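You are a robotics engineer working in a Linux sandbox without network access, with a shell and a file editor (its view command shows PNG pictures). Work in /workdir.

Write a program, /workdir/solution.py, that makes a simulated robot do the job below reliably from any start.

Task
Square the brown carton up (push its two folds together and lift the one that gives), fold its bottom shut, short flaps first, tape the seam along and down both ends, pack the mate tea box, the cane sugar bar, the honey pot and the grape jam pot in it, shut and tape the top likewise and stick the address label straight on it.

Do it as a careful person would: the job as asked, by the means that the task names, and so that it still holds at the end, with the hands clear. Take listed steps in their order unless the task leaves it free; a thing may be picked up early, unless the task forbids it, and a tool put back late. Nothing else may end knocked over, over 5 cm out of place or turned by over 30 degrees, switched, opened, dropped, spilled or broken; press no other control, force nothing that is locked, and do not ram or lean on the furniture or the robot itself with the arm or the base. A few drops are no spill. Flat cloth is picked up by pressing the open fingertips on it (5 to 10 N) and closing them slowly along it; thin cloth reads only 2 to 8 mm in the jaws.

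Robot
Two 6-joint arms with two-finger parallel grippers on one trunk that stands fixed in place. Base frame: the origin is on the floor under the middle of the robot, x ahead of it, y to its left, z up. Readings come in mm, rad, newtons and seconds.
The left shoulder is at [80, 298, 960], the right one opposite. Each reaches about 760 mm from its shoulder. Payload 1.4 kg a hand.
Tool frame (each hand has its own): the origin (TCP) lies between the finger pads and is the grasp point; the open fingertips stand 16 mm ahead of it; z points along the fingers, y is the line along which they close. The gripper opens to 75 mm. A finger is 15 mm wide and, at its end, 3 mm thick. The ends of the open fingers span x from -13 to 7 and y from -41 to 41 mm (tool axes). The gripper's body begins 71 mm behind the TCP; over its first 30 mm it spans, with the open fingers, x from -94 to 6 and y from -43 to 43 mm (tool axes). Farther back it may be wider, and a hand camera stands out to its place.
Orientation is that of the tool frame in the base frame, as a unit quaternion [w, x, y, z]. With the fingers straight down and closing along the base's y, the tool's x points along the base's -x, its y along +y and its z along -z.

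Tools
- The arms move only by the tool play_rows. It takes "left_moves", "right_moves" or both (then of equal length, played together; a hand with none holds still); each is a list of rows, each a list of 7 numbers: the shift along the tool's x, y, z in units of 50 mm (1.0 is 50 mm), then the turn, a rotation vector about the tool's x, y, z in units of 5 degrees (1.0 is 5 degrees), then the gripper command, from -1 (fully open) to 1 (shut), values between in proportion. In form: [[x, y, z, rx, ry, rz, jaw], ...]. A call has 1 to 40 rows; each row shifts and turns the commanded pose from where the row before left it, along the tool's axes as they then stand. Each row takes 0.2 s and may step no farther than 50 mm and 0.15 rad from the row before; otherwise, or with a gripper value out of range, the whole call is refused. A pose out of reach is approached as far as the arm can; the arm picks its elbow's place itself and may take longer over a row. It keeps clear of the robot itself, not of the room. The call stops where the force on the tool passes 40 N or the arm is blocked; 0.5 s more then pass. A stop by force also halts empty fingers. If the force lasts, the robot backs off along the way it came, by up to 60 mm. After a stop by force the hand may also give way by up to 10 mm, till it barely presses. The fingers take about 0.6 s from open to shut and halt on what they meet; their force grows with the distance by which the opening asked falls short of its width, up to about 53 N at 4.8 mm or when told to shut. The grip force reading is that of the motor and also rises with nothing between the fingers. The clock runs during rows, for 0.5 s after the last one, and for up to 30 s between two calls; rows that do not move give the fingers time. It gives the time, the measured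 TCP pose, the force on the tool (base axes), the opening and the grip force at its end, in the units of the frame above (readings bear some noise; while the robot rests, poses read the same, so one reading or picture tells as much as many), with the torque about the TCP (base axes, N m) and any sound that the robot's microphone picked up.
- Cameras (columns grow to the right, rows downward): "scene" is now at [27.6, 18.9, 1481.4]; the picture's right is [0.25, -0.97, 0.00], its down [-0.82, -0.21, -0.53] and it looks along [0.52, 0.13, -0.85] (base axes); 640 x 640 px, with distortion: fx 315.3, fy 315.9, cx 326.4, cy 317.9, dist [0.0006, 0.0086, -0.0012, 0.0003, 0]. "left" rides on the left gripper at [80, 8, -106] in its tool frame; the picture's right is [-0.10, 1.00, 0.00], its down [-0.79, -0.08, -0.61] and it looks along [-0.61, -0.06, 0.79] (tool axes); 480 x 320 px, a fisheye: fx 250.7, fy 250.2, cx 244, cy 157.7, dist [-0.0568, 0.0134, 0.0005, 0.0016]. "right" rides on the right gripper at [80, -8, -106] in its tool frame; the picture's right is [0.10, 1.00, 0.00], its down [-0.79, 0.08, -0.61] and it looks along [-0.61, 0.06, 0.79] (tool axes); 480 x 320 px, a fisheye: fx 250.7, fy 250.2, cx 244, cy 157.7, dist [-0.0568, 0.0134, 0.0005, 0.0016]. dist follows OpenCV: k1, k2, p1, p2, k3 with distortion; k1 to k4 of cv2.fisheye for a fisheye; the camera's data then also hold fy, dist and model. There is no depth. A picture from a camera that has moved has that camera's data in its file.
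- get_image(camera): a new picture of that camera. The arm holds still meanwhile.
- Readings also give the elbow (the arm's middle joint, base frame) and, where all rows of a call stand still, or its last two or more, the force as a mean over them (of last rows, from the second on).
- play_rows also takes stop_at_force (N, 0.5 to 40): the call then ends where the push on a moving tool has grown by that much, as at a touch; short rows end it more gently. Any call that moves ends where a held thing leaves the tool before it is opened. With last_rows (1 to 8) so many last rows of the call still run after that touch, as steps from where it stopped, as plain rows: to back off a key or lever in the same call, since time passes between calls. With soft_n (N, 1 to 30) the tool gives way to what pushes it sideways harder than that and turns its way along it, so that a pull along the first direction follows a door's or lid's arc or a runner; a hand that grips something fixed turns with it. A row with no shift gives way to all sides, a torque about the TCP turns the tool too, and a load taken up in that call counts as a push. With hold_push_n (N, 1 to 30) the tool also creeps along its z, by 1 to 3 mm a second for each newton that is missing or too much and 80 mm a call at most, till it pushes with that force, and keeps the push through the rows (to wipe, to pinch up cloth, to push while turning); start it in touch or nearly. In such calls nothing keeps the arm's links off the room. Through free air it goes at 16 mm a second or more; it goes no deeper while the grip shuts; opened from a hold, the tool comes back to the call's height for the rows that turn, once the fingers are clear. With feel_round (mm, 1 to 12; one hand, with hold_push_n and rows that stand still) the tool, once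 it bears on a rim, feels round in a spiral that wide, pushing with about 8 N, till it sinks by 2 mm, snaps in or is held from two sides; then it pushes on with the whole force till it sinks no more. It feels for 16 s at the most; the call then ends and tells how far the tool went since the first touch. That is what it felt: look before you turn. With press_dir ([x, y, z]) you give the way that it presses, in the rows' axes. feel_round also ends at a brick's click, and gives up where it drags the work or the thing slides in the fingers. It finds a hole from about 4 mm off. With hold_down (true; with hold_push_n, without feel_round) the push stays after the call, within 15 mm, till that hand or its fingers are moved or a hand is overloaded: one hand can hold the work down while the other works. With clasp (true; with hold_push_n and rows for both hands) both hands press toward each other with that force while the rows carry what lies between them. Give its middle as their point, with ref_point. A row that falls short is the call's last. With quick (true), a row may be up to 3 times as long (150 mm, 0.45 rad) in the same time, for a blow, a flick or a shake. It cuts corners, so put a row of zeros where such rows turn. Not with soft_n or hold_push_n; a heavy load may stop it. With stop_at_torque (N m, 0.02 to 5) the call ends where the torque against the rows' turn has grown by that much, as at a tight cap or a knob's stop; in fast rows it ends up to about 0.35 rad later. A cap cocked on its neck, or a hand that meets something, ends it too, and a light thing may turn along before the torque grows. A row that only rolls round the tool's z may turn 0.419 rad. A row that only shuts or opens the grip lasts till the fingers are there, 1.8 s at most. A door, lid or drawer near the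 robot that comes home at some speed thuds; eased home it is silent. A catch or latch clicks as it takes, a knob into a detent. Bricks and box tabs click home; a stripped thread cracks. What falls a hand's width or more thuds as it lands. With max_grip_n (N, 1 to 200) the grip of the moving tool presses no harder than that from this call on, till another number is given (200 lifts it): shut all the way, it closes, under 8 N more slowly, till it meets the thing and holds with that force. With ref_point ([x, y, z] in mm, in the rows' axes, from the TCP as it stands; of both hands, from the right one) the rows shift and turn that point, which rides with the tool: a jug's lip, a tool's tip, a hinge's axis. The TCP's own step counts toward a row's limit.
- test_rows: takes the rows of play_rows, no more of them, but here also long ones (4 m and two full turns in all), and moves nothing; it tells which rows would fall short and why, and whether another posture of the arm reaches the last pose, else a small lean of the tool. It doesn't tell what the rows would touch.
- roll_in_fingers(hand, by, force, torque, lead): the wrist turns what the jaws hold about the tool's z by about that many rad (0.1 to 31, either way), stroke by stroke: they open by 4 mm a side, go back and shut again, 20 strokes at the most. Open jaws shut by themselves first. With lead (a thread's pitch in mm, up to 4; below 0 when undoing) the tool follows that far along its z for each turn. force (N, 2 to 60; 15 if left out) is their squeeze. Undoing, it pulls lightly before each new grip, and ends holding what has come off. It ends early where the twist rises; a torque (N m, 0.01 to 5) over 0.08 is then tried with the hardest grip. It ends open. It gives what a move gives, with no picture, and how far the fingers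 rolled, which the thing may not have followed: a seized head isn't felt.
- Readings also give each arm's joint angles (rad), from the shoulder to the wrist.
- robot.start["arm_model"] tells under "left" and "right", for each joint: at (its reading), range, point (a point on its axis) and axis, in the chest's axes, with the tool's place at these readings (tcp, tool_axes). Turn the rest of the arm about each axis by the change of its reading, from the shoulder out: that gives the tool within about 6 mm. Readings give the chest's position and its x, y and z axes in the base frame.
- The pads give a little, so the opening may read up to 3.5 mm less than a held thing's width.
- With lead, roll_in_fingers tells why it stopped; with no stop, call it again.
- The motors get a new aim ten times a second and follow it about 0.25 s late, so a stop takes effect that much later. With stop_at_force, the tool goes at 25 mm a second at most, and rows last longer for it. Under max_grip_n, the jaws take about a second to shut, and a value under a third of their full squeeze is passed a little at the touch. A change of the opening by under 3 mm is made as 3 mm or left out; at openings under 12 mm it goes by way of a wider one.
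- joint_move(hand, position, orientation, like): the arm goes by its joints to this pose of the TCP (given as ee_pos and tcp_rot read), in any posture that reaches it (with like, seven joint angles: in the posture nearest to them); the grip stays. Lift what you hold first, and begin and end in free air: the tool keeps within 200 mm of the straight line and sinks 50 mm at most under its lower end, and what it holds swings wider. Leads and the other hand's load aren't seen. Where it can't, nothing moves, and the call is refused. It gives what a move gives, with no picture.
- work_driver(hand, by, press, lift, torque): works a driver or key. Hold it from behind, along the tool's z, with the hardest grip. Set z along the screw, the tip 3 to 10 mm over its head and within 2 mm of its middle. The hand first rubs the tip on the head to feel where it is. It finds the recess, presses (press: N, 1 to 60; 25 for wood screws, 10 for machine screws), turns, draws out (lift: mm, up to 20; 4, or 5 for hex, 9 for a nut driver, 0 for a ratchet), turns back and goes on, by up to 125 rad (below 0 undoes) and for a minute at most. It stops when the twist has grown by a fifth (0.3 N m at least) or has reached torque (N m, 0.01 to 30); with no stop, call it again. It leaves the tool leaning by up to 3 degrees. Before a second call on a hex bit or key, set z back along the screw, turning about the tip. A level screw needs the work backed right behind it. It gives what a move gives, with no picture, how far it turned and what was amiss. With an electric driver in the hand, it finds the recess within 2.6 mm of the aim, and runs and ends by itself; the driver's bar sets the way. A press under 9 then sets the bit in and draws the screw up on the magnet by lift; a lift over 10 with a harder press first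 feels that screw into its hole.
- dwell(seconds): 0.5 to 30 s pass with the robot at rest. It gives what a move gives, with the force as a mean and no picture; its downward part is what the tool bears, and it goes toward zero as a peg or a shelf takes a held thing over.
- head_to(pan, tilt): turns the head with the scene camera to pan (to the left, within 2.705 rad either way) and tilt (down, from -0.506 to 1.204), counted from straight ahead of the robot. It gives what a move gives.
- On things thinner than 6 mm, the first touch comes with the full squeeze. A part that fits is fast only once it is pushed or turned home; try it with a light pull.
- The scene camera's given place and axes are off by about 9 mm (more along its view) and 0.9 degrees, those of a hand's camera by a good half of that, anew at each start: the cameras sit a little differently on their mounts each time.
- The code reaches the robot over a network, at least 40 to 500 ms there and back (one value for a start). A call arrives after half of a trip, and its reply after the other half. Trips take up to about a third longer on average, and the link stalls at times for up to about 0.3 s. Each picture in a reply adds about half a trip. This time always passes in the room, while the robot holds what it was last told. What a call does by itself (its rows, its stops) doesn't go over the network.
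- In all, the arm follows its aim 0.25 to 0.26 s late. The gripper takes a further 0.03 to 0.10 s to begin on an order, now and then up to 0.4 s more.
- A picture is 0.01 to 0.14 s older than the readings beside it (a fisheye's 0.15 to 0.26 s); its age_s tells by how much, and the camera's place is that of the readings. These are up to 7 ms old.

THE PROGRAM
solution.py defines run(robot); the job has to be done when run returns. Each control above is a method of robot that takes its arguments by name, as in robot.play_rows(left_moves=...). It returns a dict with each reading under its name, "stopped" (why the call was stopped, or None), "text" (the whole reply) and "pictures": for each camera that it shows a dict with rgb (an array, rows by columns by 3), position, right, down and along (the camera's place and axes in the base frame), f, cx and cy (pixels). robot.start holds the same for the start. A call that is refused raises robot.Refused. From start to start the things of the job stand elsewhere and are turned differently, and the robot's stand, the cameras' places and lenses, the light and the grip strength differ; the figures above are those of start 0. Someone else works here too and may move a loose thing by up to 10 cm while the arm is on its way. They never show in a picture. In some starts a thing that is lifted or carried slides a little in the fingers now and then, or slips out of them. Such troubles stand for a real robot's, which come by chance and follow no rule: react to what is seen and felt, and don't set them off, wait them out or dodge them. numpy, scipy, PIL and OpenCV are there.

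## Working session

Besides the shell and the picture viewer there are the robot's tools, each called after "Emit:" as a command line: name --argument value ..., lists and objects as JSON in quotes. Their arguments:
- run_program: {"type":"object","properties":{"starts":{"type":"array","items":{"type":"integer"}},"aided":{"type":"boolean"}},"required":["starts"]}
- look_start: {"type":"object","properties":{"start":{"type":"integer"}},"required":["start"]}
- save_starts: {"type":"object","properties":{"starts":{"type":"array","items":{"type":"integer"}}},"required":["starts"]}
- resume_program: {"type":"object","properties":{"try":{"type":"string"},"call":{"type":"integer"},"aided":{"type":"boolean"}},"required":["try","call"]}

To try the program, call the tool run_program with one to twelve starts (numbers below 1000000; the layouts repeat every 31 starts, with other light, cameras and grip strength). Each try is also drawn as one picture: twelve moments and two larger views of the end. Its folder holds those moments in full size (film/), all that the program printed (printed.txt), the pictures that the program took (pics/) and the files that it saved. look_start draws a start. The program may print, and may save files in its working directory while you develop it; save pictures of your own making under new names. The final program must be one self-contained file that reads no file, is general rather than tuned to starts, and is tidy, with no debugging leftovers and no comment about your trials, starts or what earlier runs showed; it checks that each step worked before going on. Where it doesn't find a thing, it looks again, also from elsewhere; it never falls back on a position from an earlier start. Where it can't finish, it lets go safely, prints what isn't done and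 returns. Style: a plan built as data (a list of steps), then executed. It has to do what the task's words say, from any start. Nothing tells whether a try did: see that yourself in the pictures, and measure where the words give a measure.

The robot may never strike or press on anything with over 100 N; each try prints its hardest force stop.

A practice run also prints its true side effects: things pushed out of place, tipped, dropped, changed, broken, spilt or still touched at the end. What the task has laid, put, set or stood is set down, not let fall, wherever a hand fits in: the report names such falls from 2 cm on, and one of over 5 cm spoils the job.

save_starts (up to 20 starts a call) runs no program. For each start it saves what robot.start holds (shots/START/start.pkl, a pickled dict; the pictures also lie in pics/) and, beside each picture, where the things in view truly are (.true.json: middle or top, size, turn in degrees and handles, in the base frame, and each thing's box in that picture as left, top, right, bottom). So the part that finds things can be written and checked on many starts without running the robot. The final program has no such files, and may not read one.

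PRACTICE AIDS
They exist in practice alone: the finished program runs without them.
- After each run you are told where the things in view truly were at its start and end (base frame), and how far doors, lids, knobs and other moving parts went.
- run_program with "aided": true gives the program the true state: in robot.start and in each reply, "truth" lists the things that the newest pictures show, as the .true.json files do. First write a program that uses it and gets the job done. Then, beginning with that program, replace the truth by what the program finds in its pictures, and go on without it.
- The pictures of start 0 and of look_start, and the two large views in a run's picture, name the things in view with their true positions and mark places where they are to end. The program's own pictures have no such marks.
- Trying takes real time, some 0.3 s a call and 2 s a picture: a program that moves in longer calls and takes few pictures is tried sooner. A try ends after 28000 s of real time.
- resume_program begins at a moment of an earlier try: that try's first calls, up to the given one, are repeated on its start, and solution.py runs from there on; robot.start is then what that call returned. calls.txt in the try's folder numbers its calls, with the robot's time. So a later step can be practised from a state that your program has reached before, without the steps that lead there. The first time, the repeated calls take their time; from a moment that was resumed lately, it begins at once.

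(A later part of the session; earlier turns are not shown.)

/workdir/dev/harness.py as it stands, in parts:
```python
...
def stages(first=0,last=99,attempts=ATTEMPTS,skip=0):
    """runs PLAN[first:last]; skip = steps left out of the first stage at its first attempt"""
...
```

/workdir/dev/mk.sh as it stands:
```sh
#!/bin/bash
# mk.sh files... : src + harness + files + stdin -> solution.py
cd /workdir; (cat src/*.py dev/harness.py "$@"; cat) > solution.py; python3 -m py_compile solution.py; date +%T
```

```bash
cd /workdir; for r in 096 103; do for d in runs/${r}_start*; do echo $d $(stat -c '%y' $d/solution.py | cut -c12-19) $(ls -lt --time-style=full-iso $d/pics | tail -1 | awk '{print $7}' | cut -c1-8) $(stat -c '%y' $d/out.txt | cut -c12-19) $(stat -c '%y' $d/film.png | cut -c12-19) $(tail -1 $d/calls.txt | cut -c1-40); done; done; df -h /workdir /tmp | cat
```

```text
runs/096_start0 14:19:14 00:00:00 14:24:58 00:00:00 56 128.6 s play_rows
runs/096_start1 14:19:14 00:00:00 14:33:48 00:00:00 223 449.5 s get_image
runs/096_start10 14:20:05 00:00:00 14:35:38 00:00:00 220 475.2 s play_rows
runs/096_start13 14:21:09 00:00:00 14:29:25 00:00:00 108 243.0 s play_rows
runs/096_start17 14:25:13 00:00:00 14:30:55 00:00:00 137 216.9 s play_rows
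runs/096_start5 14:25:10 00:00:00 14:40:42 00:00:00 262 585.1 s play_rows
runs/103_start0 16:15:39 00:00:00 16:42:09 00:00:00 482 1092.5 s play_rows
runs/103_start10 16:15:41 00:00:00 16:57:26 00:00:00 767 1674.3 s get_image
runs/103_start13 16:16:25 00:00:00 17:03:44 00:00:00 782 2000.6 s get_image
runs/103_start17 16:15:42 00:00:00 16:25:35 00:00:00 226 412.6 s get_image
runs/103_start22 16:15:41 00:00:00 16:24:52 00:00:00 193 351.2 s play_rows
Filesystem      Size  Used Avail Use% Mounted on
/dev/vda        252G  5.5G   76G   7% /
/dev/vda        252G  5.5G   76G   7% /
```

```bash
cd /workdir; dev/mk.sh <<'EOF'
def main(a): stages(attempts=4)
EOF
```

```text
17:54:44
```

Emit:
run_program --starts '[17,22,0,10,4,28,2,12]' --aided true

```text
start 17: the program ran to its end; ended at 874 s after 376 calls; force stops 0; side effects: none; picture: runs/105_start17/film.png
truly, at the start (base frame, mm): brown carton middle [502.0, 126.0, 742.0], turned -73.0 degrees; mate tea box middle [474.0, 324.0, 761.0], turned -43.0 degrees; brown carton inside top [460.0, 113.0, 818.0], turned -73.0 degrees; cane sugar bar middle [500.0, 505.0, 758.0], turned 80.0 degrees; honey pot middle [414.0, -195.0, 763.0], turned -102.0 degrees; grape jam pot middle [546.0, -199.0, 763.0], turned -103.0 degrees; address label middle [688.0, 361.0, 815.0], turned -68.0 degrees; red tape gun middle [553.0, -316.0, 769.0], turned 2.0 degrees; brown carton right bottom flap middle [475.0, -75.0, 744.0], turned to -0.0 degrees (shut 90.0, open 0.0); brown carton back bottom flap middle [461.0, -43.0, 751.0], turned to 0.0 degrees (shut 90.0, open 0.0)
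truly, at the end (base frame, mm): brown carton middle [387.0, -82.0, 853.0], turned 88.0 degrees; mate tea box middle [408.0, 426.0, 761.0], turned 21.0 degrees; brown carton inside top [434.0, -7.0, 854.0], turned 88.0 degrees; cane sugar bar middle [500.0, 505.0, 758.0], turned 80.0 degrees; honey pot middle [485.0, -324.0, 763.0], turned -122.0 degrees; grape jam pot middle [582.0, -324.0, 763.0], turned -122.0 degrees; address label middle [688.0, 361.0, 815.0], turned -68.0 degrees; red tape gun middle [507.0, -534.0, 769.0], turned 40.0 degrees; brown carton front top flap middle [299.0, -80.0, 853.0], turned to 0.8 degrees (shut 90.0, open 0.0); brown carton back top flap middle [302.0, 74.0, 854.0], turned to -0.8 degrees (shut 90.0, open 0.0); brown carton back wall middle [391.0, 71.0, 854.0], turned to 90.3 degrees (shut 90.0, open 0.0); brown carton left top flap middle [304.0, -4.0, 965.0], turned to 0.1 degrees (shut 90.0, open 0.0)
truly, parts that move: brown carton right bottom flap turns from 90 (shut) to 0 (open) degrees: -0 at the start, -1.5 to 142.9 on the way, 89.9 at the end; brown carton back bottom flap turns from 90 (shut) to 0 (open) degrees: 0 at the start, -3.5 to 90.3 on the way, 90.2 at the end; brown carton left wall turns from 90 (shut) to 0 (open) degrees: 2 at the start, 2 to 135 on the way, 89.7 at the end; brown carton left bottom flap turns from 90 (shut) to 0 (open) degrees: 0 at the start, -1 to 142.7 on the way, 89.9 at the end; brown carton left top flap turns from 90 (shut) to 0 (open) degrees: 0 at the start, 0 to 0.1 on the way, 0.1 at the end; brown carton front bottom flap turns from 90 (shut) to 0 (open) degrees: 0 at the start, -11.2 to 90.3 on the way, 90.2 at the end; brown carton front top flap turns from 90 (shut)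 to 0 (open) degrees: 0 at the start, -1.4 to 3.5 on the way, 0.8 at the end; brown carton back wall turns from 90 (shut) to 0 (open) degrees: 178 at the start, 45 to 178 on the way, 90.3 at the end
Trouble square the carton up the carton stayed flat
Trouble square the carton up the carton stayed flat
Trouble fold the bottom shut a long flap stands open
Trouble turn the carton over the carton slipped from between the hands
Trouble turn the carton over there is no room or reach to set the carton on its bottom
Trouble turn the carton over there is no room or reach to set the carton on its bottom
Trouble turn the carton over there is no room or reach to set the carton on its bottom

start 22: the program ran to its end; ended at 734 s after 300 calls; force stops 0; side effects: none; picture: runs/105_start22/film.png
truly, at the start (base frame, mm): mate tea box middle [398.0, 176.0, 761.0], turned -141.0 degrees; brown carton inside top [494.0, -1.0, 818.0], turned -119.0 degrees; cane sugar bar middle [526.0, 342.0, 758.0], turned -47.0 degrees; honey pot middle [386.0, -330.0, 763.0], turned 79.0 degrees; grape jam pot middle [526.0, -347.0, 763.0], turned -152.0 degrees; address label middle [636.0, 203.0, 815.0], turned -92.0 degrees; brown carton back bottom flap middle [383.0, -111.0, 751.0], turned to 0.0 degrees (shut 90.0, open 0.0); brown carton back wall middle [461.0, -154.0, 751.0], turned to 178.0 degrees (shut 90.0, open 0.0); brown carton front bottom flap middle [455.0, 20.0, 742.0], turned to 0.0 degrees (shut 90.0, open 0.0); brown carton left bottom flap middle [475.0, 49.0, 748.0], turned to 0.0 degrees (shut 90.0, open 0.0); brown carton back top flap middle [539.0, -196.0, 751.0], turned to 0.0 degrees (shut 90.0, open 0.0); brown carton left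 wall middle [550.0, 8.0, 748.0], turned to 2.0 degrees (shut 90.0, open 0.0); brown carton front top flap middle [611.0, -65.0, 742.0], turned to 0.0 degrees (shut 90.0, open 0.0); brown carton left top flap middle [624.0, -32.0, 748.0], turned to 0.0 degrees (shut 90.0, open 0.0); label feeder middle [662.0, 202.0, 777.0], turned -92.0 degrees; red tape gun middle [503.0, -466.0, 769.0], turned 2.0 degrees
truly, at the end (base frame, mm): brown carton middle [362.0, -86.0, 853.0], turned -103.0 degrees; mate tea box middle [378.0, 328.0, 761.0], turned -175.0 degrees; cane sugar bar middle [526.0, 342.0, 758.0], turned -47.0 degrees; honey pot middle [432.0, -421.0, 763.0], turned 43.0 degrees; grape jam pot middle [404.0, -521.0, 763.0], turned 126.0 degrees; address label middle [636.0, 203.0, 815.0], turned -92.0 degrees; red tape gun middle [525.0, -531.0, 769.0], turned 40.0 degrees; brown carton back top flap middle [311.0, 85.0, 854.0], turned to -0.8 degrees (shut 90.0, open 0.0); brown carton front top flap middle [275.0, -65.0, 853.0], turned to 0.9 degrees (shut 90.0, open 0.0); brown carton left top flap middle [297.0, 9.0, 965.0], turned to 0.3 degrees (shut 90.0, open 0.0); brown carton back wall middle [397.0, 63.0, 854.0], turned to 89.9 degrees (shut 90.0, open 0.0)
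truly, parts that move: brown carton back bottom flap turns from 90 (shut) to 0 (open) degrees: 0 at the start, -4 to 90.3 on the way, 90.2 at the end; brown carton back wall turns from 90 (shut) to 0 (open) degrees: 178 at the start, 45 to 178 on the way, 89.9 at the end; brown carton front bottom flap turns from 90 (shut) to 0 (open) degrees: 0 at the start, -10.5 to 90.3 on the way, 90.2 at the end; brown carton left bottom flap turns from 90 (shut) to 0 (open) degrees: 0 at the start, -0.6 to 141.4 on the way, 89.9 at the end; brown carton back top flap turns from 90 (shut) to 0 (open) degrees: 0 at the start, -0.9 to 1.7 on the way, -0.8 at the end; brown carton left wall turns from 90 (shut) to 0 (open) degrees: 2 at the start, 2 to 135 on the way, 90.1 at the end; brown carton front top flap turns from 90 (shut) to 0 (open) degrees: 0 at the start, 0 to 2.7 on the way, 0.9 at the end; brown carton left top flap turns from 90 (shut) to 0 (open) degrees: 0 at the start, 0 to 5.4 on the way, 0.3 at the end
Trouble turn the carton over the carton slipped from between the hands
Trouble turn the carton over there is no room or reach to set the carton on its bottom
Trouble turn the carton over there is no room or reach to set the carton on its bottom
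Trouble turn the carton over there is no room or reach to set the carton on its bottom

start 0: the program ran to its end; ended at 1458 s after 599 calls; force stops 0; side effects: none; picture: runs/105_start0/film.png
truly, at the start (base frame, mm): mate tea box middle [347.0, 433.0, 761.0], turned -77.0 degrees; brown carton inside top [416.0, 163.0, 818.0], turned -98.0 degrees; cane sugar bar middle [457.0, 488.0, 758.0], turned -33.0 degrees; honey pot middle [359.0, -201.0, 763.0], turned 124.0 degrees; grape jam pot middle [531.0, -196.0, 763.0], turned -28.0 degrees; address label middle [633.0, 322.0, 815.0], turned -121.0 degrees; brown carton back bottom flap middle [352.0, 20.0, 751.0], turned to 0.0 degrees (shut 90.0, open 0.0); brown carton back wall middle [440.0, 8.0, 751.0], turned to 178.0 degrees (shut 90.0, open 0.0); brown carton left bottom flap middle [381.0, 203.0, 748.0], turned to 0.0 degrees (shut 90.0, open 0.0); brown carton front bottom flap middle [373.0, 169.0, 742.0], turned to 0.0 degrees (shut 90.0, open 0.0); brown carton left wall middle [465.0, 192.0, 748.0], turned to 2.0 degrees (shut 90.0, open 0.0); brown carton back top flap middle [528.0, -4.0, 751.0], turned to 0.0 degrees (shut 90.0, open 0.0); brown carton left top flap middle [550.0, 180.0, 748.0], turned to 0.0 degrees (shut 90.0, open 0.0); brown carton front top flap middle [549.0, 145.0, 742.0], turned to 0.0 degrees (shut 90.0, open 0.0); label feeder middle [655.0, 308.0, 777.0], turned -121.0 degrees
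truly, at the end (base frame, mm): brown carton middle [505.0, -159.0, 792.0], turned 140.0 degrees; cane sugar bar middle [582.0, -157.0, 765.0], turned -42.0 degrees; address label middle [572.0, -80.0, 845.0], turned -130.0 degrees; red tape gun middle [500.0, -369.0, 769.0], turned 1.0 degrees
truly, parts that move: brown carton back bottom flap turns from 90 (shut) to 0 (open) degrees: 0 at the start, -1.5 to 90.3 on the way, 90 at the end; brown carton back wall turns from 90 (shut) to 0 (open) degrees: 178 at the start, 45 to 178 on the way, 89.9 at the end; brown carton left bottom flap turns from 90 (shut) to 0 (open) degrees: 0 at the start, -1.7 to 139 on the way, 89.8 at the end; brown carton front bottom flap turns from 90 (shut) to 0 (open) degrees: 0 at the start, -1.5 to 90.3 on the way, 90 at the end; brown carton left wall turns from 90 (shut) to 0 (open) degrees: 2 at the start, 2 to 135 on the way, 90.1 at the end; brown carton back top flap turns from 90 (shut) to 0 (open) degrees: 0 at the start, -0.5 to 90.3 on the way, 90.1 at the end; brown carton left top flap turns from 90 (shut) to 0 (open) degrees: 0 at the start, -2.1 to 129.5 on the way, 89.8 at the end; brown carton front top flap turns from 90 (shut) to 0 (open) degrees: 0 at the start, -2.1 to 90.3 on the way, 90.1 at the end
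Trouble make room for the work stopped in row 6 (right hand): the held thing left the tool; the commanded pose is now the measured one

start 10: the program ran to its end; ended at 682 s after 269 calls; force stops 0; side effects: none; picture: runs/105_start10/film.png
truly, at the start (base frame, mm): brown carton middle [517.0, 30.0, 742.0], turned -89.0 degrees; mate tea box middle [491.0, 473.0, 761.0], turned 149.0 degrees; brown carton inside top [472.0, 30.0, 818.0], turned -89.0 degrees; cane sugar bar middle [453.0, 306.0, 758.0], turned -35.0 degrees; honey pot middle [399.0, -278.0, 763.0], turned -11.0 degrees; grape jam pot middle [507.0, -296.0, 763.0], turned 139.0 degrees; address label middle [599.0, 282.0, 815.0], turned -73.0 degrees; brown carton back bottom flap middle [430.0, -121.0, 751.0], turned to 0.0 degrees (shut 90.0, open 0.0); brown carton front bottom flap middle [428.0, 29.0, 742.0], turned to 0.0 degrees (shut 90.0, open 0.0); brown carton left bottom flap middle [431.0, 64.0, 748.0], turned to 0.0 degrees (shut 90.0, open 0.0); brown carton back wall middle [519.0, -120.0, 751.0], turned to 178.0 degrees (shut 90.0, open 0.0); brown carton left wall middle [516.0, 65.0, 748.0], turned to 2.0 degrees (shut 90.0, open 0.0); brown carton back top flap middle [608.0, -118.0, 751.0], turned to 0.0 degrees (shut 90.0, open 0.0); brown carton front top flap middle [605.0, 32.0, 742.0], turned to 0.0 degrees (shut 90.0, open 0.0); brown carton left top flap middle [601.0, 67.0, 748.0], turned to 0.0 degrees (shut 90.0, open 0.0)
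truly, at the end (base frame, mm): brown carton middle [653.0, -139.0, 861.0], turned 172.0 degrees; mate tea box middle [491.0, 473.0, 761.0], turned 149.0 degrees; brown carton inside top [699.0, -67.0, 839.0], turned 172.0 degrees; cane sugar bar middle [453.0, 306.0, 758.0], turned -35.0 degrees; honey pot middle [399.0, -278.0, 763.0], turned -11.0 degrees; grape jam pot middle [454.0, -419.0, 763.0], turned 106.0 degrees; address label middle [599.0, 282.0, 815.0], turned -73.0 degrees; red tape gun middle [526.0, -527.0, 769.0], turned 40.0 degrees
truly, parts that move: brown carton back bottom flap turns from 90 (shut) to 0 (open) degrees: 0 at the start, -2.5 to 90.3 on the way, 90.1 at the end; brown carton front bottom flap turns from 90 (shut) to 0 (open) degrees: 0 at the start, -2.6 to 90.3 on the way, 90.2 at the end; brown carton left bottom flap turns from 90 (shut) to 0 (open) degrees: 0 at the start, 0 to 139.4 on the way, 89.9 at the end; brown carton back wall turns from 90 (shut) to 0 (open) degrees: 178 at the start, 45 to 178 on the way, 91 at the end; brown carton left wall turns from 90 (shut) to 0 (open) degrees: 2 at the start, 2 to 135 on the way, 89 at the end; brown carton back top flap turns from 90 (shut) to 0 (open) degrees: 0 at the start, -0.9 to 1.7 on the way, 0.5 at the end; brown carton front top flap turns from 90 (shut) to 0 (open) degrees: 0 at the start, 0 to 3.3 on the way, 1 at the end; brown carton left top flap turns from 90 (shut) to 0 (open) degrees: 0 at the start, 0 to 1.4 on the way, 1.4 at the end
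Trouble turn the carton over the carton fell back
Trouble turn the carton over there is no room or reach to turn the carton over
Trouble turn the carton over there is no room or reach to turn the carton over
Trouble turn the carton over there is no room or reach to turn the carton over

start 4: the program ran to its end; ended at 1460 s after 629 calls; force stops 0; side effects: none; picture: runs/105_start4/film.png
truly, at the start (base frame, mm): mate tea box middle [386.0, 377.0, 761.0], turned 143.0 degrees; brown carton inside top [480.0, -6.0, 818.0], turned -122.0 degrees; cane sugar bar middle [518.0, 379.0, 758.0], turned 147.0 degrees; honey pot middle [365.0, -343.0, 763.0], turned -125.0 degrees; grape jam pot middle [509.0, -342.0, 763.0], turned -100.0 degrees; address label middle [486.0, 195.0, 815.0], turned -68.0 degrees; red tape gun middle [503.0, -466.0, 769.0], turned 2.0 degrees; brown carton right top flap middle [492.0, -231.0, 744.0], turned to -0.0 degrees (shut 90.0, open 0.0); brown carton right wall middle [420.0, -187.0, 744.0], turned to 2.0 degrees (shut 90.0, open 0.0); brown carton back top flap middle [514.0, -204.0, 751.0], turned to 0.0 degrees (shut 90.0, open 0.0); label feeder middle [511.0, 205.0, 777.0], turned -68.0 degrees; brown carton back wall middle [438.0, -157.0, 751.0], turned to 178.0 degrees (shut 90.0, open 0.0); brown carton right bottom flap middle [348.0, -142.0, 744.0], turned to -0.0 degrees (shut 90.0, open 0.0)
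truly, at the end (base frame, mm): brown carton middle [507.0, -182.0, 792.0], turned 145.0 degrees; cane sugar bar middle [572.0, -176.0, 765.0], turned 143.0 degrees; address label middle [555.0, -94.0, 845.0], turned -127.0 degrees; red tape gun middle [505.0, -469.0, 769.0], turned 1.0 degrees; label feeder middle [511.0, 205.0, 777.0], turned -68.0 degrees; brown carton front top flap middle [529.0, -150.0, 843.0], turned to 90.1 degrees (shut 90.0, open 0.0)
truly, parts that move: brown carton right top flap turns from 90 (shut) to 0 (open) degrees: -0 at the start, -6.4 to 121.3 on the way, 89.8 at the end; brown carton right wall turns from 90 (shut) to 0 (open) degrees: 2 at the start, 2 to 135 on the way, 89.2 at the end; brown carton back top flap turns from 90 (shut) to 0 (open) degrees: 0 at the start, -2.4 to 90.3 on the way, 90 at the end; brown carton back wall turns from 90 (shut) to 0 (open) degrees: 178 at the start, 45 to 178 on the way, 90.8 at the end; brown carton right bottom flap turns from 90 (shut) to 0 (open) degrees: -0 at the start, -1 to 137.1 on the way, 89.7 at the end; brown carton left bottom flap turns from 90 (shut) to 0 (open) degrees: 0 at the start, -0.8 to 135.7 on the way, 89.7 at the end; brown carton front bottom flap turns from 90 (shut) to 0 (open) degrees: 0 at the start, -1.5 to 90.3 on the way, 90 at the end; brown carton left wall turns from 90 (shut) to 0 (open) degrees: 2 at the start, 2 to 135 on the way, 89.2 at the end

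start 28: the program ran to its end; ended at 553 s after 255 calls; force stops 0; side effects: none; picture: runs/105_start28/film.png
truly, at the start (base frame, mm): brown carton middle [508.0, 72.0, 742.0], turned -81.0 degrees; mate tea box middle [526.0, 323.0, 761.0], turned -28.0 degrees; brown carton inside top [464.0, 65.0, 818.0], turned -81.0 degrees; cane sugar bar middle [517.0, 464.0, 758.0], turned -107.0 degrees; honey pot middle [486.0, -248.0, 763.0], turned -66.0 degrees; grape jam pot middle [736.0, -232.0, 763.0], turned -34.0 degrees; address label middle [717.0, 323.0, 815.0], turned -57.0 degrees; brown carton back bottom flap middle [444.0, -90.0, 751.0], turned to 0.0 degrees (shut 90.0, open 0.0); brown carton front bottom flap middle [420.0, 58.0, 742.0], turned to 0.0 degrees (shut 90.0, open 0.0); brown carton left bottom flap middle [419.0, 93.0, 748.0], turned to 0.0 degrees (shut 90.0, open 0.0); brown carton back wall middle [532.0, -76.0, 751.0], turned to 178.0 degrees (shut 90.0, open 0.0); brown carton left wall middle [502.0, 107.0, 748.0], turned to 2.0 degrees (shut 90.0, open 0.0); brown carton back top flap middle [619.0, -62.0, 751.0], turned to 0.0 degrees (shut 90.0, open 0.0); brown carton front top flap middle [596.0, 86.0, 742.0], turned to 0.0 degrees (shut 90.0, open 0.0); brown carton left top flap middle [586.0, 120.0, 748.0], turned to 0.0 degrees (shut 90.0, open 0.0)
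truly, at the end (base frame, mm): brown carton middle [507.0, 76.0, 742.0], turned -76.0 degrees; mate tea box middle [579.0, 351.0, 761.0], turned 5.0 degrees; brown carton inside top [464.0, 65.0, 818.0], turned -76.0 degrees; cane sugar bar middle [503.0, 478.0, 758.0], turned -159.0 degrees; honey pot middle [460.0, -346.0, 763.0], turned -89.0 degrees; grape jam pot middle [669.0, -349.0, 763.0], turned -55.0 degrees; address label middle [717.0, 323.0, 815.0], turned -57.0 degrees; red tape gun middle [506.0, -530.0, 769.0], turned 41.0 degrees
truly, parts that move: brown carton back bottom flap turns from 90 (shut) to 0 (open) degrees: 0 at the start, 0 to 0.1 on the way, 0.1 at the end; brown carton front bottom flap turns from 90 (shut) to 0 (open) degrees: 0 at the start, 0 to 0 on the way, 0 at the end; brown carton left bottom flap turns from 90 (shut) to 0 (open) degrees: 0 at the start, 0 to 0 on the way, 0 at the end; brown carton back wall turns from 90 (shut) to 0 (open) degrees: 178 at the start, 178 to 178 on the way, 178 at the end; brown carton left wall turns from 90 (shut) to 0 (open) degrees: 2 at the start, 2 to 2 on the way, 2 at the end; brown carton back top flap turns from 90 (shut) to 0 (open) degrees: 0 at the start, 0 to 0.1 on the way, 0.1 at the end; brown carton front top flap turns from 90 (shut) to 0 (open) degrees: 0 at the start, 0 to 0 on the way, 0 at the end; brown carton left top flap turns from 90 (shut) to 0 (open) degrees: 0 at the start, 0 to 0 on the way, 0 at the end
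Trouble square the carton up the carton stayed flat
Trouble square the carton up the carton stayed flat
Trouble square the carton up the carton stayed flat
Trouble square the carton up a finger missed its fold

start 2: the program ran to its end; ended at 1050 s after 388 calls; force stops 0; side effects: none; picture: runs/105_start2/film.png
truly, at the start (base frame, mm): brown carton middle [409.0, 89.0, 742.0], turned -66.0 degrees; mate tea box middle [329.0, 490.0, 761.0], turned -87.0 degrees; brown carton inside top [368.0, 71.0, 818.0], turned -66.0 degrees; cane sugar bar middle [512.0, 492.0, 758.0], turned -74.0 degrees; honey pot middle [553.0, -250.0, 763.0], turned -73.0 degrees; grape jam pot middle [368.0, -206.0, 763.0], turned 76.0 degrees; address label middle [400.0, 320.0, 815.0], turned -93.0 degrees; brown carton front bottom flap middle [328.0, 53.0, 742.0], turned to 0.0 degrees (shut 90.0, open 0.0); brown carton left bottom flap middle [317.0, 86.0, 748.0], turned to 0.0 degrees (shut 90.0, open 0.0); brown carton back bottom flap middle [389.0, -84.0, 751.0], turned to 0.0 degrees (shut 90.0, open 0.0); brown carton left wall middle [395.0, 121.0, 748.0], turned to 2.0 degrees (shut 90.0, open 0.0); brown carton back wall middle [470.0, -48.0, 751.0], turned to 178.0 degrees (shut 90.0, open 0.0); brown carton left top flap middle [472.0, 156.0, 748.0], turned to 0.0 degrees (shut 90.0, open 0.0); brown carton front top flap middle [490.0, 126.0, 742.0], turned to 0.0 degrees (shut 90.0, open 0.0); brown carton back top flap middle [551.0, -11.0, 751.0], turned to 0.0 degrees (shut 90.0, open 0.0); label feeder middle [426.0, 319.0, 777.0], turned -93.0 degrees
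truly, at the end (base frame, mm): brown carton middle [387.0, -53.0, 792.0], turned 105.0 degrees; mate tea box middle [333.0, 493.0, 761.0], turned -88.0 degrees; cane sugar bar middle [512.0, 492.0, 758.0], turned -74.0 degrees; honey pot middle [489.0, -351.0, 763.0], turned 146.0 degrees; grape jam pot middle [386.0, -328.0, 763.0], turned 54.0 degrees; address label middle [400.0, 320.0, 815.0], turned -93.0 degrees; label feeder middle [426.0, 319.0, 777.0], turned -93.0 degrees; red tape gun middle [474.0, -534.0, 769.0], turned 39.0 degrees; brown carton left top flap middle [490.0, -141.0, 877.0], turned to -0.3 degrees (shut 90.0, open 0.0); brown carton front top flap middle [387.0, -53.0, 881.0], turned to 0.6 degrees (shut 90.0, open 0.0); brown carton right top flap middle [432.0, 75.0, 877.0], turned to 1.0 degrees (shut 90.0, open 0.0)
truly, parts that move: brown carton front bottom flap turns from 90 (shut) to 0 (open) degrees: 0 at the start, -2.4 to 90.3 on the way, 90.1 at the end; brown carton left bottom flap turns from 90 (shut) to 0 (open) degrees: 0 at the start, -0.4 to 143.6 on the way, 89.8 at the end; brown carton back bottom flap turns from 90 (shut) to 0 (open) degrees: 0 at the start, -2 to 90.3 on the way, 89.9 at the end; brown carton left wall turns from 90 (shut) to 0 (open) degrees: 2 at the start, 2 to 135 on the way, 89.8 at the end; brown carton back wall turns from 90 (shut) to 0 (open) degrees: 178 at the start, 45 to 178 on the way, 90.1 at the end; brown carton left top flap turns from 90 (shut) to 0 (open) degrees: 0 at the start, -1 to 5.7 on the way, -0.3 at the end; brown carton front top flap turns from 90 (shut) to 0 (open) degrees: 0 at the start, 0 to 2.6 on the way, 0.6 at the end; brown carton back top flap turns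 from 90 (shut) to 0 (open) degrees: 0 at the start, -0.2 to 2.3 on the way, -0.1 at the end
Trouble square the carton up a finger missed its fold
Trouble square the carton up the carton stayed flat
Trouble pack the tea the fingers missed the tea
Trouble pack the tea the fingers missed the tea
Trouble pack the tea there is no room or reach to move the tea
Trouble pack the tea there is no room or reach to move the tea

start 12: the program ran to its end; ended at 827 s after 319 calls; force stops 0; side effects: none; picture: runs/105_start12/film.png
truly, at the start (base frame, mm): brown carton middle [478.0, 43.0, 742.0], turned -70.0 degrees; mate tea box middle [402.0, 288.0, 761.0], turned 171.0 degrees; brown carton inside top [436.0, 28.0, 818.0], turned -70.0 degrees; cane sugar bar middle [479.0, 526.0, 758.0], turned 66.0 degrees; honey pot middle [354.0, -210.0, 763.0], turned 169.0 degrees; grape jam pot middle [556.0, -245.0, 763.0], turned -135.0 degrees; address label middle [597.0, 337.0, 815.0], turned -115.0 degrees; brown carton front bottom flap middle [395.0, 12.0, 742.0], turned to 0.0 degrees (shut 90.0, open 0.0); brown carton left bottom flap middle [386.0, 47.0, 748.0], turned to 0.0 degrees (shut 90.0, open 0.0); brown carton back bottom flap middle [447.0, -128.0, 751.0], turned to 0.0 degrees (shut 90.0, open 0.0); brown carton left wall middle [466.0, 76.0, 748.0], turned to 2.0 degrees (shut 90.0, open 0.0); brown carton back wall middle [530.0, -97.0, 751.0], turned to 178.0 degrees (shut 90.0, open 0.0); brown carton left top flap middle [545.0, 106.0, 748.0], turned to 0.0 degrees (shut 90.0, open 0.0); label feeder middle [621.0, 326.0, 777.0], turned -115.0 degrees; brown carton front top flap middle [561.0, 74.0, 742.0], turned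 to 0.0 degrees (shut 90.0, open 0.0); brown carton back top flap middle [613.0, -66.0, 751.0], turned to 0.0 degrees (shut 90.0, open 0.0)
truly, at the end (base frame, mm): brown carton middle [422.0, -105.0, 853.0], turned 79.0 degrees; mate tea box middle [457.0, 376.0, 761.0], turned -170.0 degrees; brown carton inside top [480.0, -38.0, 854.0], turned 79.0 degrees; cane sugar bar middle [479.0, 526.0, 758.0], turned 66.0 degrees; honey pot middle [386.0, -326.0, 763.0], turned 148.0 degrees; grape jam pot middle [483.0, -325.0, 763.0], turned -65.0 degrees; address label middle [597.0, 337.0, 815.0], turned -115.0 degrees; brown carton front top flap middle [334.0, -87.0, 853.0], turned to 0.9 degrees (shut 90.0, open 0.0); red tape gun middle [530.0, -534.0, 769.0], turned 39.0 degrees; brown carton back top flap middle [364.0, 64.0, 854.0], turned to -1.0 degrees (shut 90.0, open 0.0); brown carton left top flap middle [352.0, -14.0, 965.0], turned to 0.0 degrees (shut 90.0, open 0.0); brown carton left wall middle [436.0, -31.0, 965.0], turned to 89.3 degrees (shut 90.0, open 0.0)
truly, parts that move: brown carton front bottom flap turns from 90 (shut) to 0 (open) degrees: 0 at the start, -11.1 to 90.3 on the way, 90.2 at the end; brown carton left bottom flap turns from 90 (shut) to 0 (open) degrees: 0 at the start, -1 to 148.5 on the way, 89.9 at the end; brown carton back bottom flap turns from 90 (shut) to 0 (open) degrees: 0 at the start, -3.1 to 90.3 on the way, 90.1 at the end; brown carton left wall turns from 90 (shut) to 0 (open) degrees: 2 at the start, 2 to 135 on the way, 89.3 at the end; brown carton back wall turns from 90 (shut) to 0 (open) degrees: 178 at the start, 45 to 178 on the way, 90.7 at the end; brown carton left top flap turns from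 90 (shut) to 0 (open) degrees: 0 at the start, 0 to 0 on the way, 0 at the end; brown carton front top flap turns from 90 (shut) to 0 (open) degrees: 0 at the start, 0 to 3.2 on the way, 0.9 at the end; brown carton back top flap turns from 90 (shut) to 0 (open) degrees: 0 at the start, -1.1 to 1.6 on the way, -1 at the end
Trouble fold the bottom shut stopped in row 5 (left hand): the arm was blocked; the commanded pose is now the measured one
Trouble turn the carton over there is no room or reach to set the carton on its bottom
Trouble turn the carton over there is no room or reach to set the carton on its bottom
Trouble turn the carton over there is no room or reach to set the carton on its bottom
Trouble turn the carton over there is no room or reach to set the carton on its bottom
```

```bash
cd /workdir; ls -la --time-style=full-iso runs/105_*/solution.py runs/105_*/out.txt; wc -l src/*.py; ls dev
```

```text
-rw-r--r-- 1 agent agent  11482 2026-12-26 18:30:05.058806660 +0000 runs/105_start0/out.txt
-rw-r--r-- 1 agent agent 132513 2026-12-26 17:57:05.584713553 +0000 runs/105_start0/solution.py
-rw-r--r-- 1 agent agent   6811 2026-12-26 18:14:28.342848727 +0000 runs/105_start10/out.txt
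-rw-r--r-- 1 agent agent 132513 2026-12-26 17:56:59.128150012 +0000 runs/105_start10/solution.py
-rw-r--r-- 1 agent agent   8082 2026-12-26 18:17:13.994841288 +0000 runs/105_start12/out.txt
-rw-r--r-- 1 agent agent 132513 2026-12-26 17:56:21.652716703 +0000 runs/105_start12/solution.py
-rw-r--r-- 1 agent agent   9226 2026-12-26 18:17:29.366840597 +0000 runs/105_start17/out.txt
-rw-r--r-- 1 agent agent 132513 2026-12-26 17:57:05.253948426 +0000 runs/105_start17/solution.py
-rw-r--r-- 1 agent agent   9078 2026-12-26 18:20:48.734831644 +0000 runs/105_start2/out.txt
-rw-r--r-- 1 agent agent 132513 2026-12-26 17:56:19.125458861 +0000 runs/105_start2/solution.py
-rw-r--r-- 1 agent agent   7188 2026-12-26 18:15:03.002847171 +0000 runs/105_start22/out.txt
-rw-r--r-- 1 agent agent 132513 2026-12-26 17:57:07.363866166 +0000 runs/105_start22/solution.py
-rw-r--r-- 1 agent agent   4475 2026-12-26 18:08:45.578864120 +0000 runs/105_start28/out.txt
-rw-r--r-- 1 agent agent 132513 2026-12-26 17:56:17.271933014 +0000 runs/105_start28/solution.py
-rw-r--r-- 1 agent agent  11393 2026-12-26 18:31:05.606803941 +0000 runs/105_start4/out.txt
-rw-r--r-- 1 agent agent 132513 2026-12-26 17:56:18.340411638 +0000 runs/105_start4/solution.py
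   123 src/10_geometry.py
    44 src/15_camera.py
   215 src/20_arm.py
   207 src/30_motion.py
   177 src/40_things.py
   358 src/50_vision.py
    76 src/55_eyes.py
   302 src/60_plans.py
   136 src/62_gun_plans.py
    70 src/64_goods_plans.py
    37 src/66_label_plans.py
    88 src/70_job.py
   248 src/72_carton_steps.py
   205 src/74_tape_steps.py
    69 src/76_goods_steps.py
    55 src/78_label_steps.py
    77 src/80_plan.py
  2487 total
_m.py
_r.py
_t.py
_t2.py
all.py
base0.py
bot.py
cache.py
cal.py
cams.py
cset.py
dry.py
ex1.py
ex_fold.py
ex_gun.py
ex_long.py
ex_turn.py
extra.json
fake.py
film.py
fset.py
fset2.py
gun_true.py
harness.py
kin.py
kin0.py
last.sh
lay.py
lib.py
mk.sh
mkset.py
mont.py
o.sh
oo.sh
res.py
s1.py
seen.json
show.py
sq.py
stiff.py
t.py
t1.py
t2.py
t3.py
t4.py
t5.py
t6.py
t7.py
t8.py
t9.py
top.py
tr.py
vis.py
z.py
```

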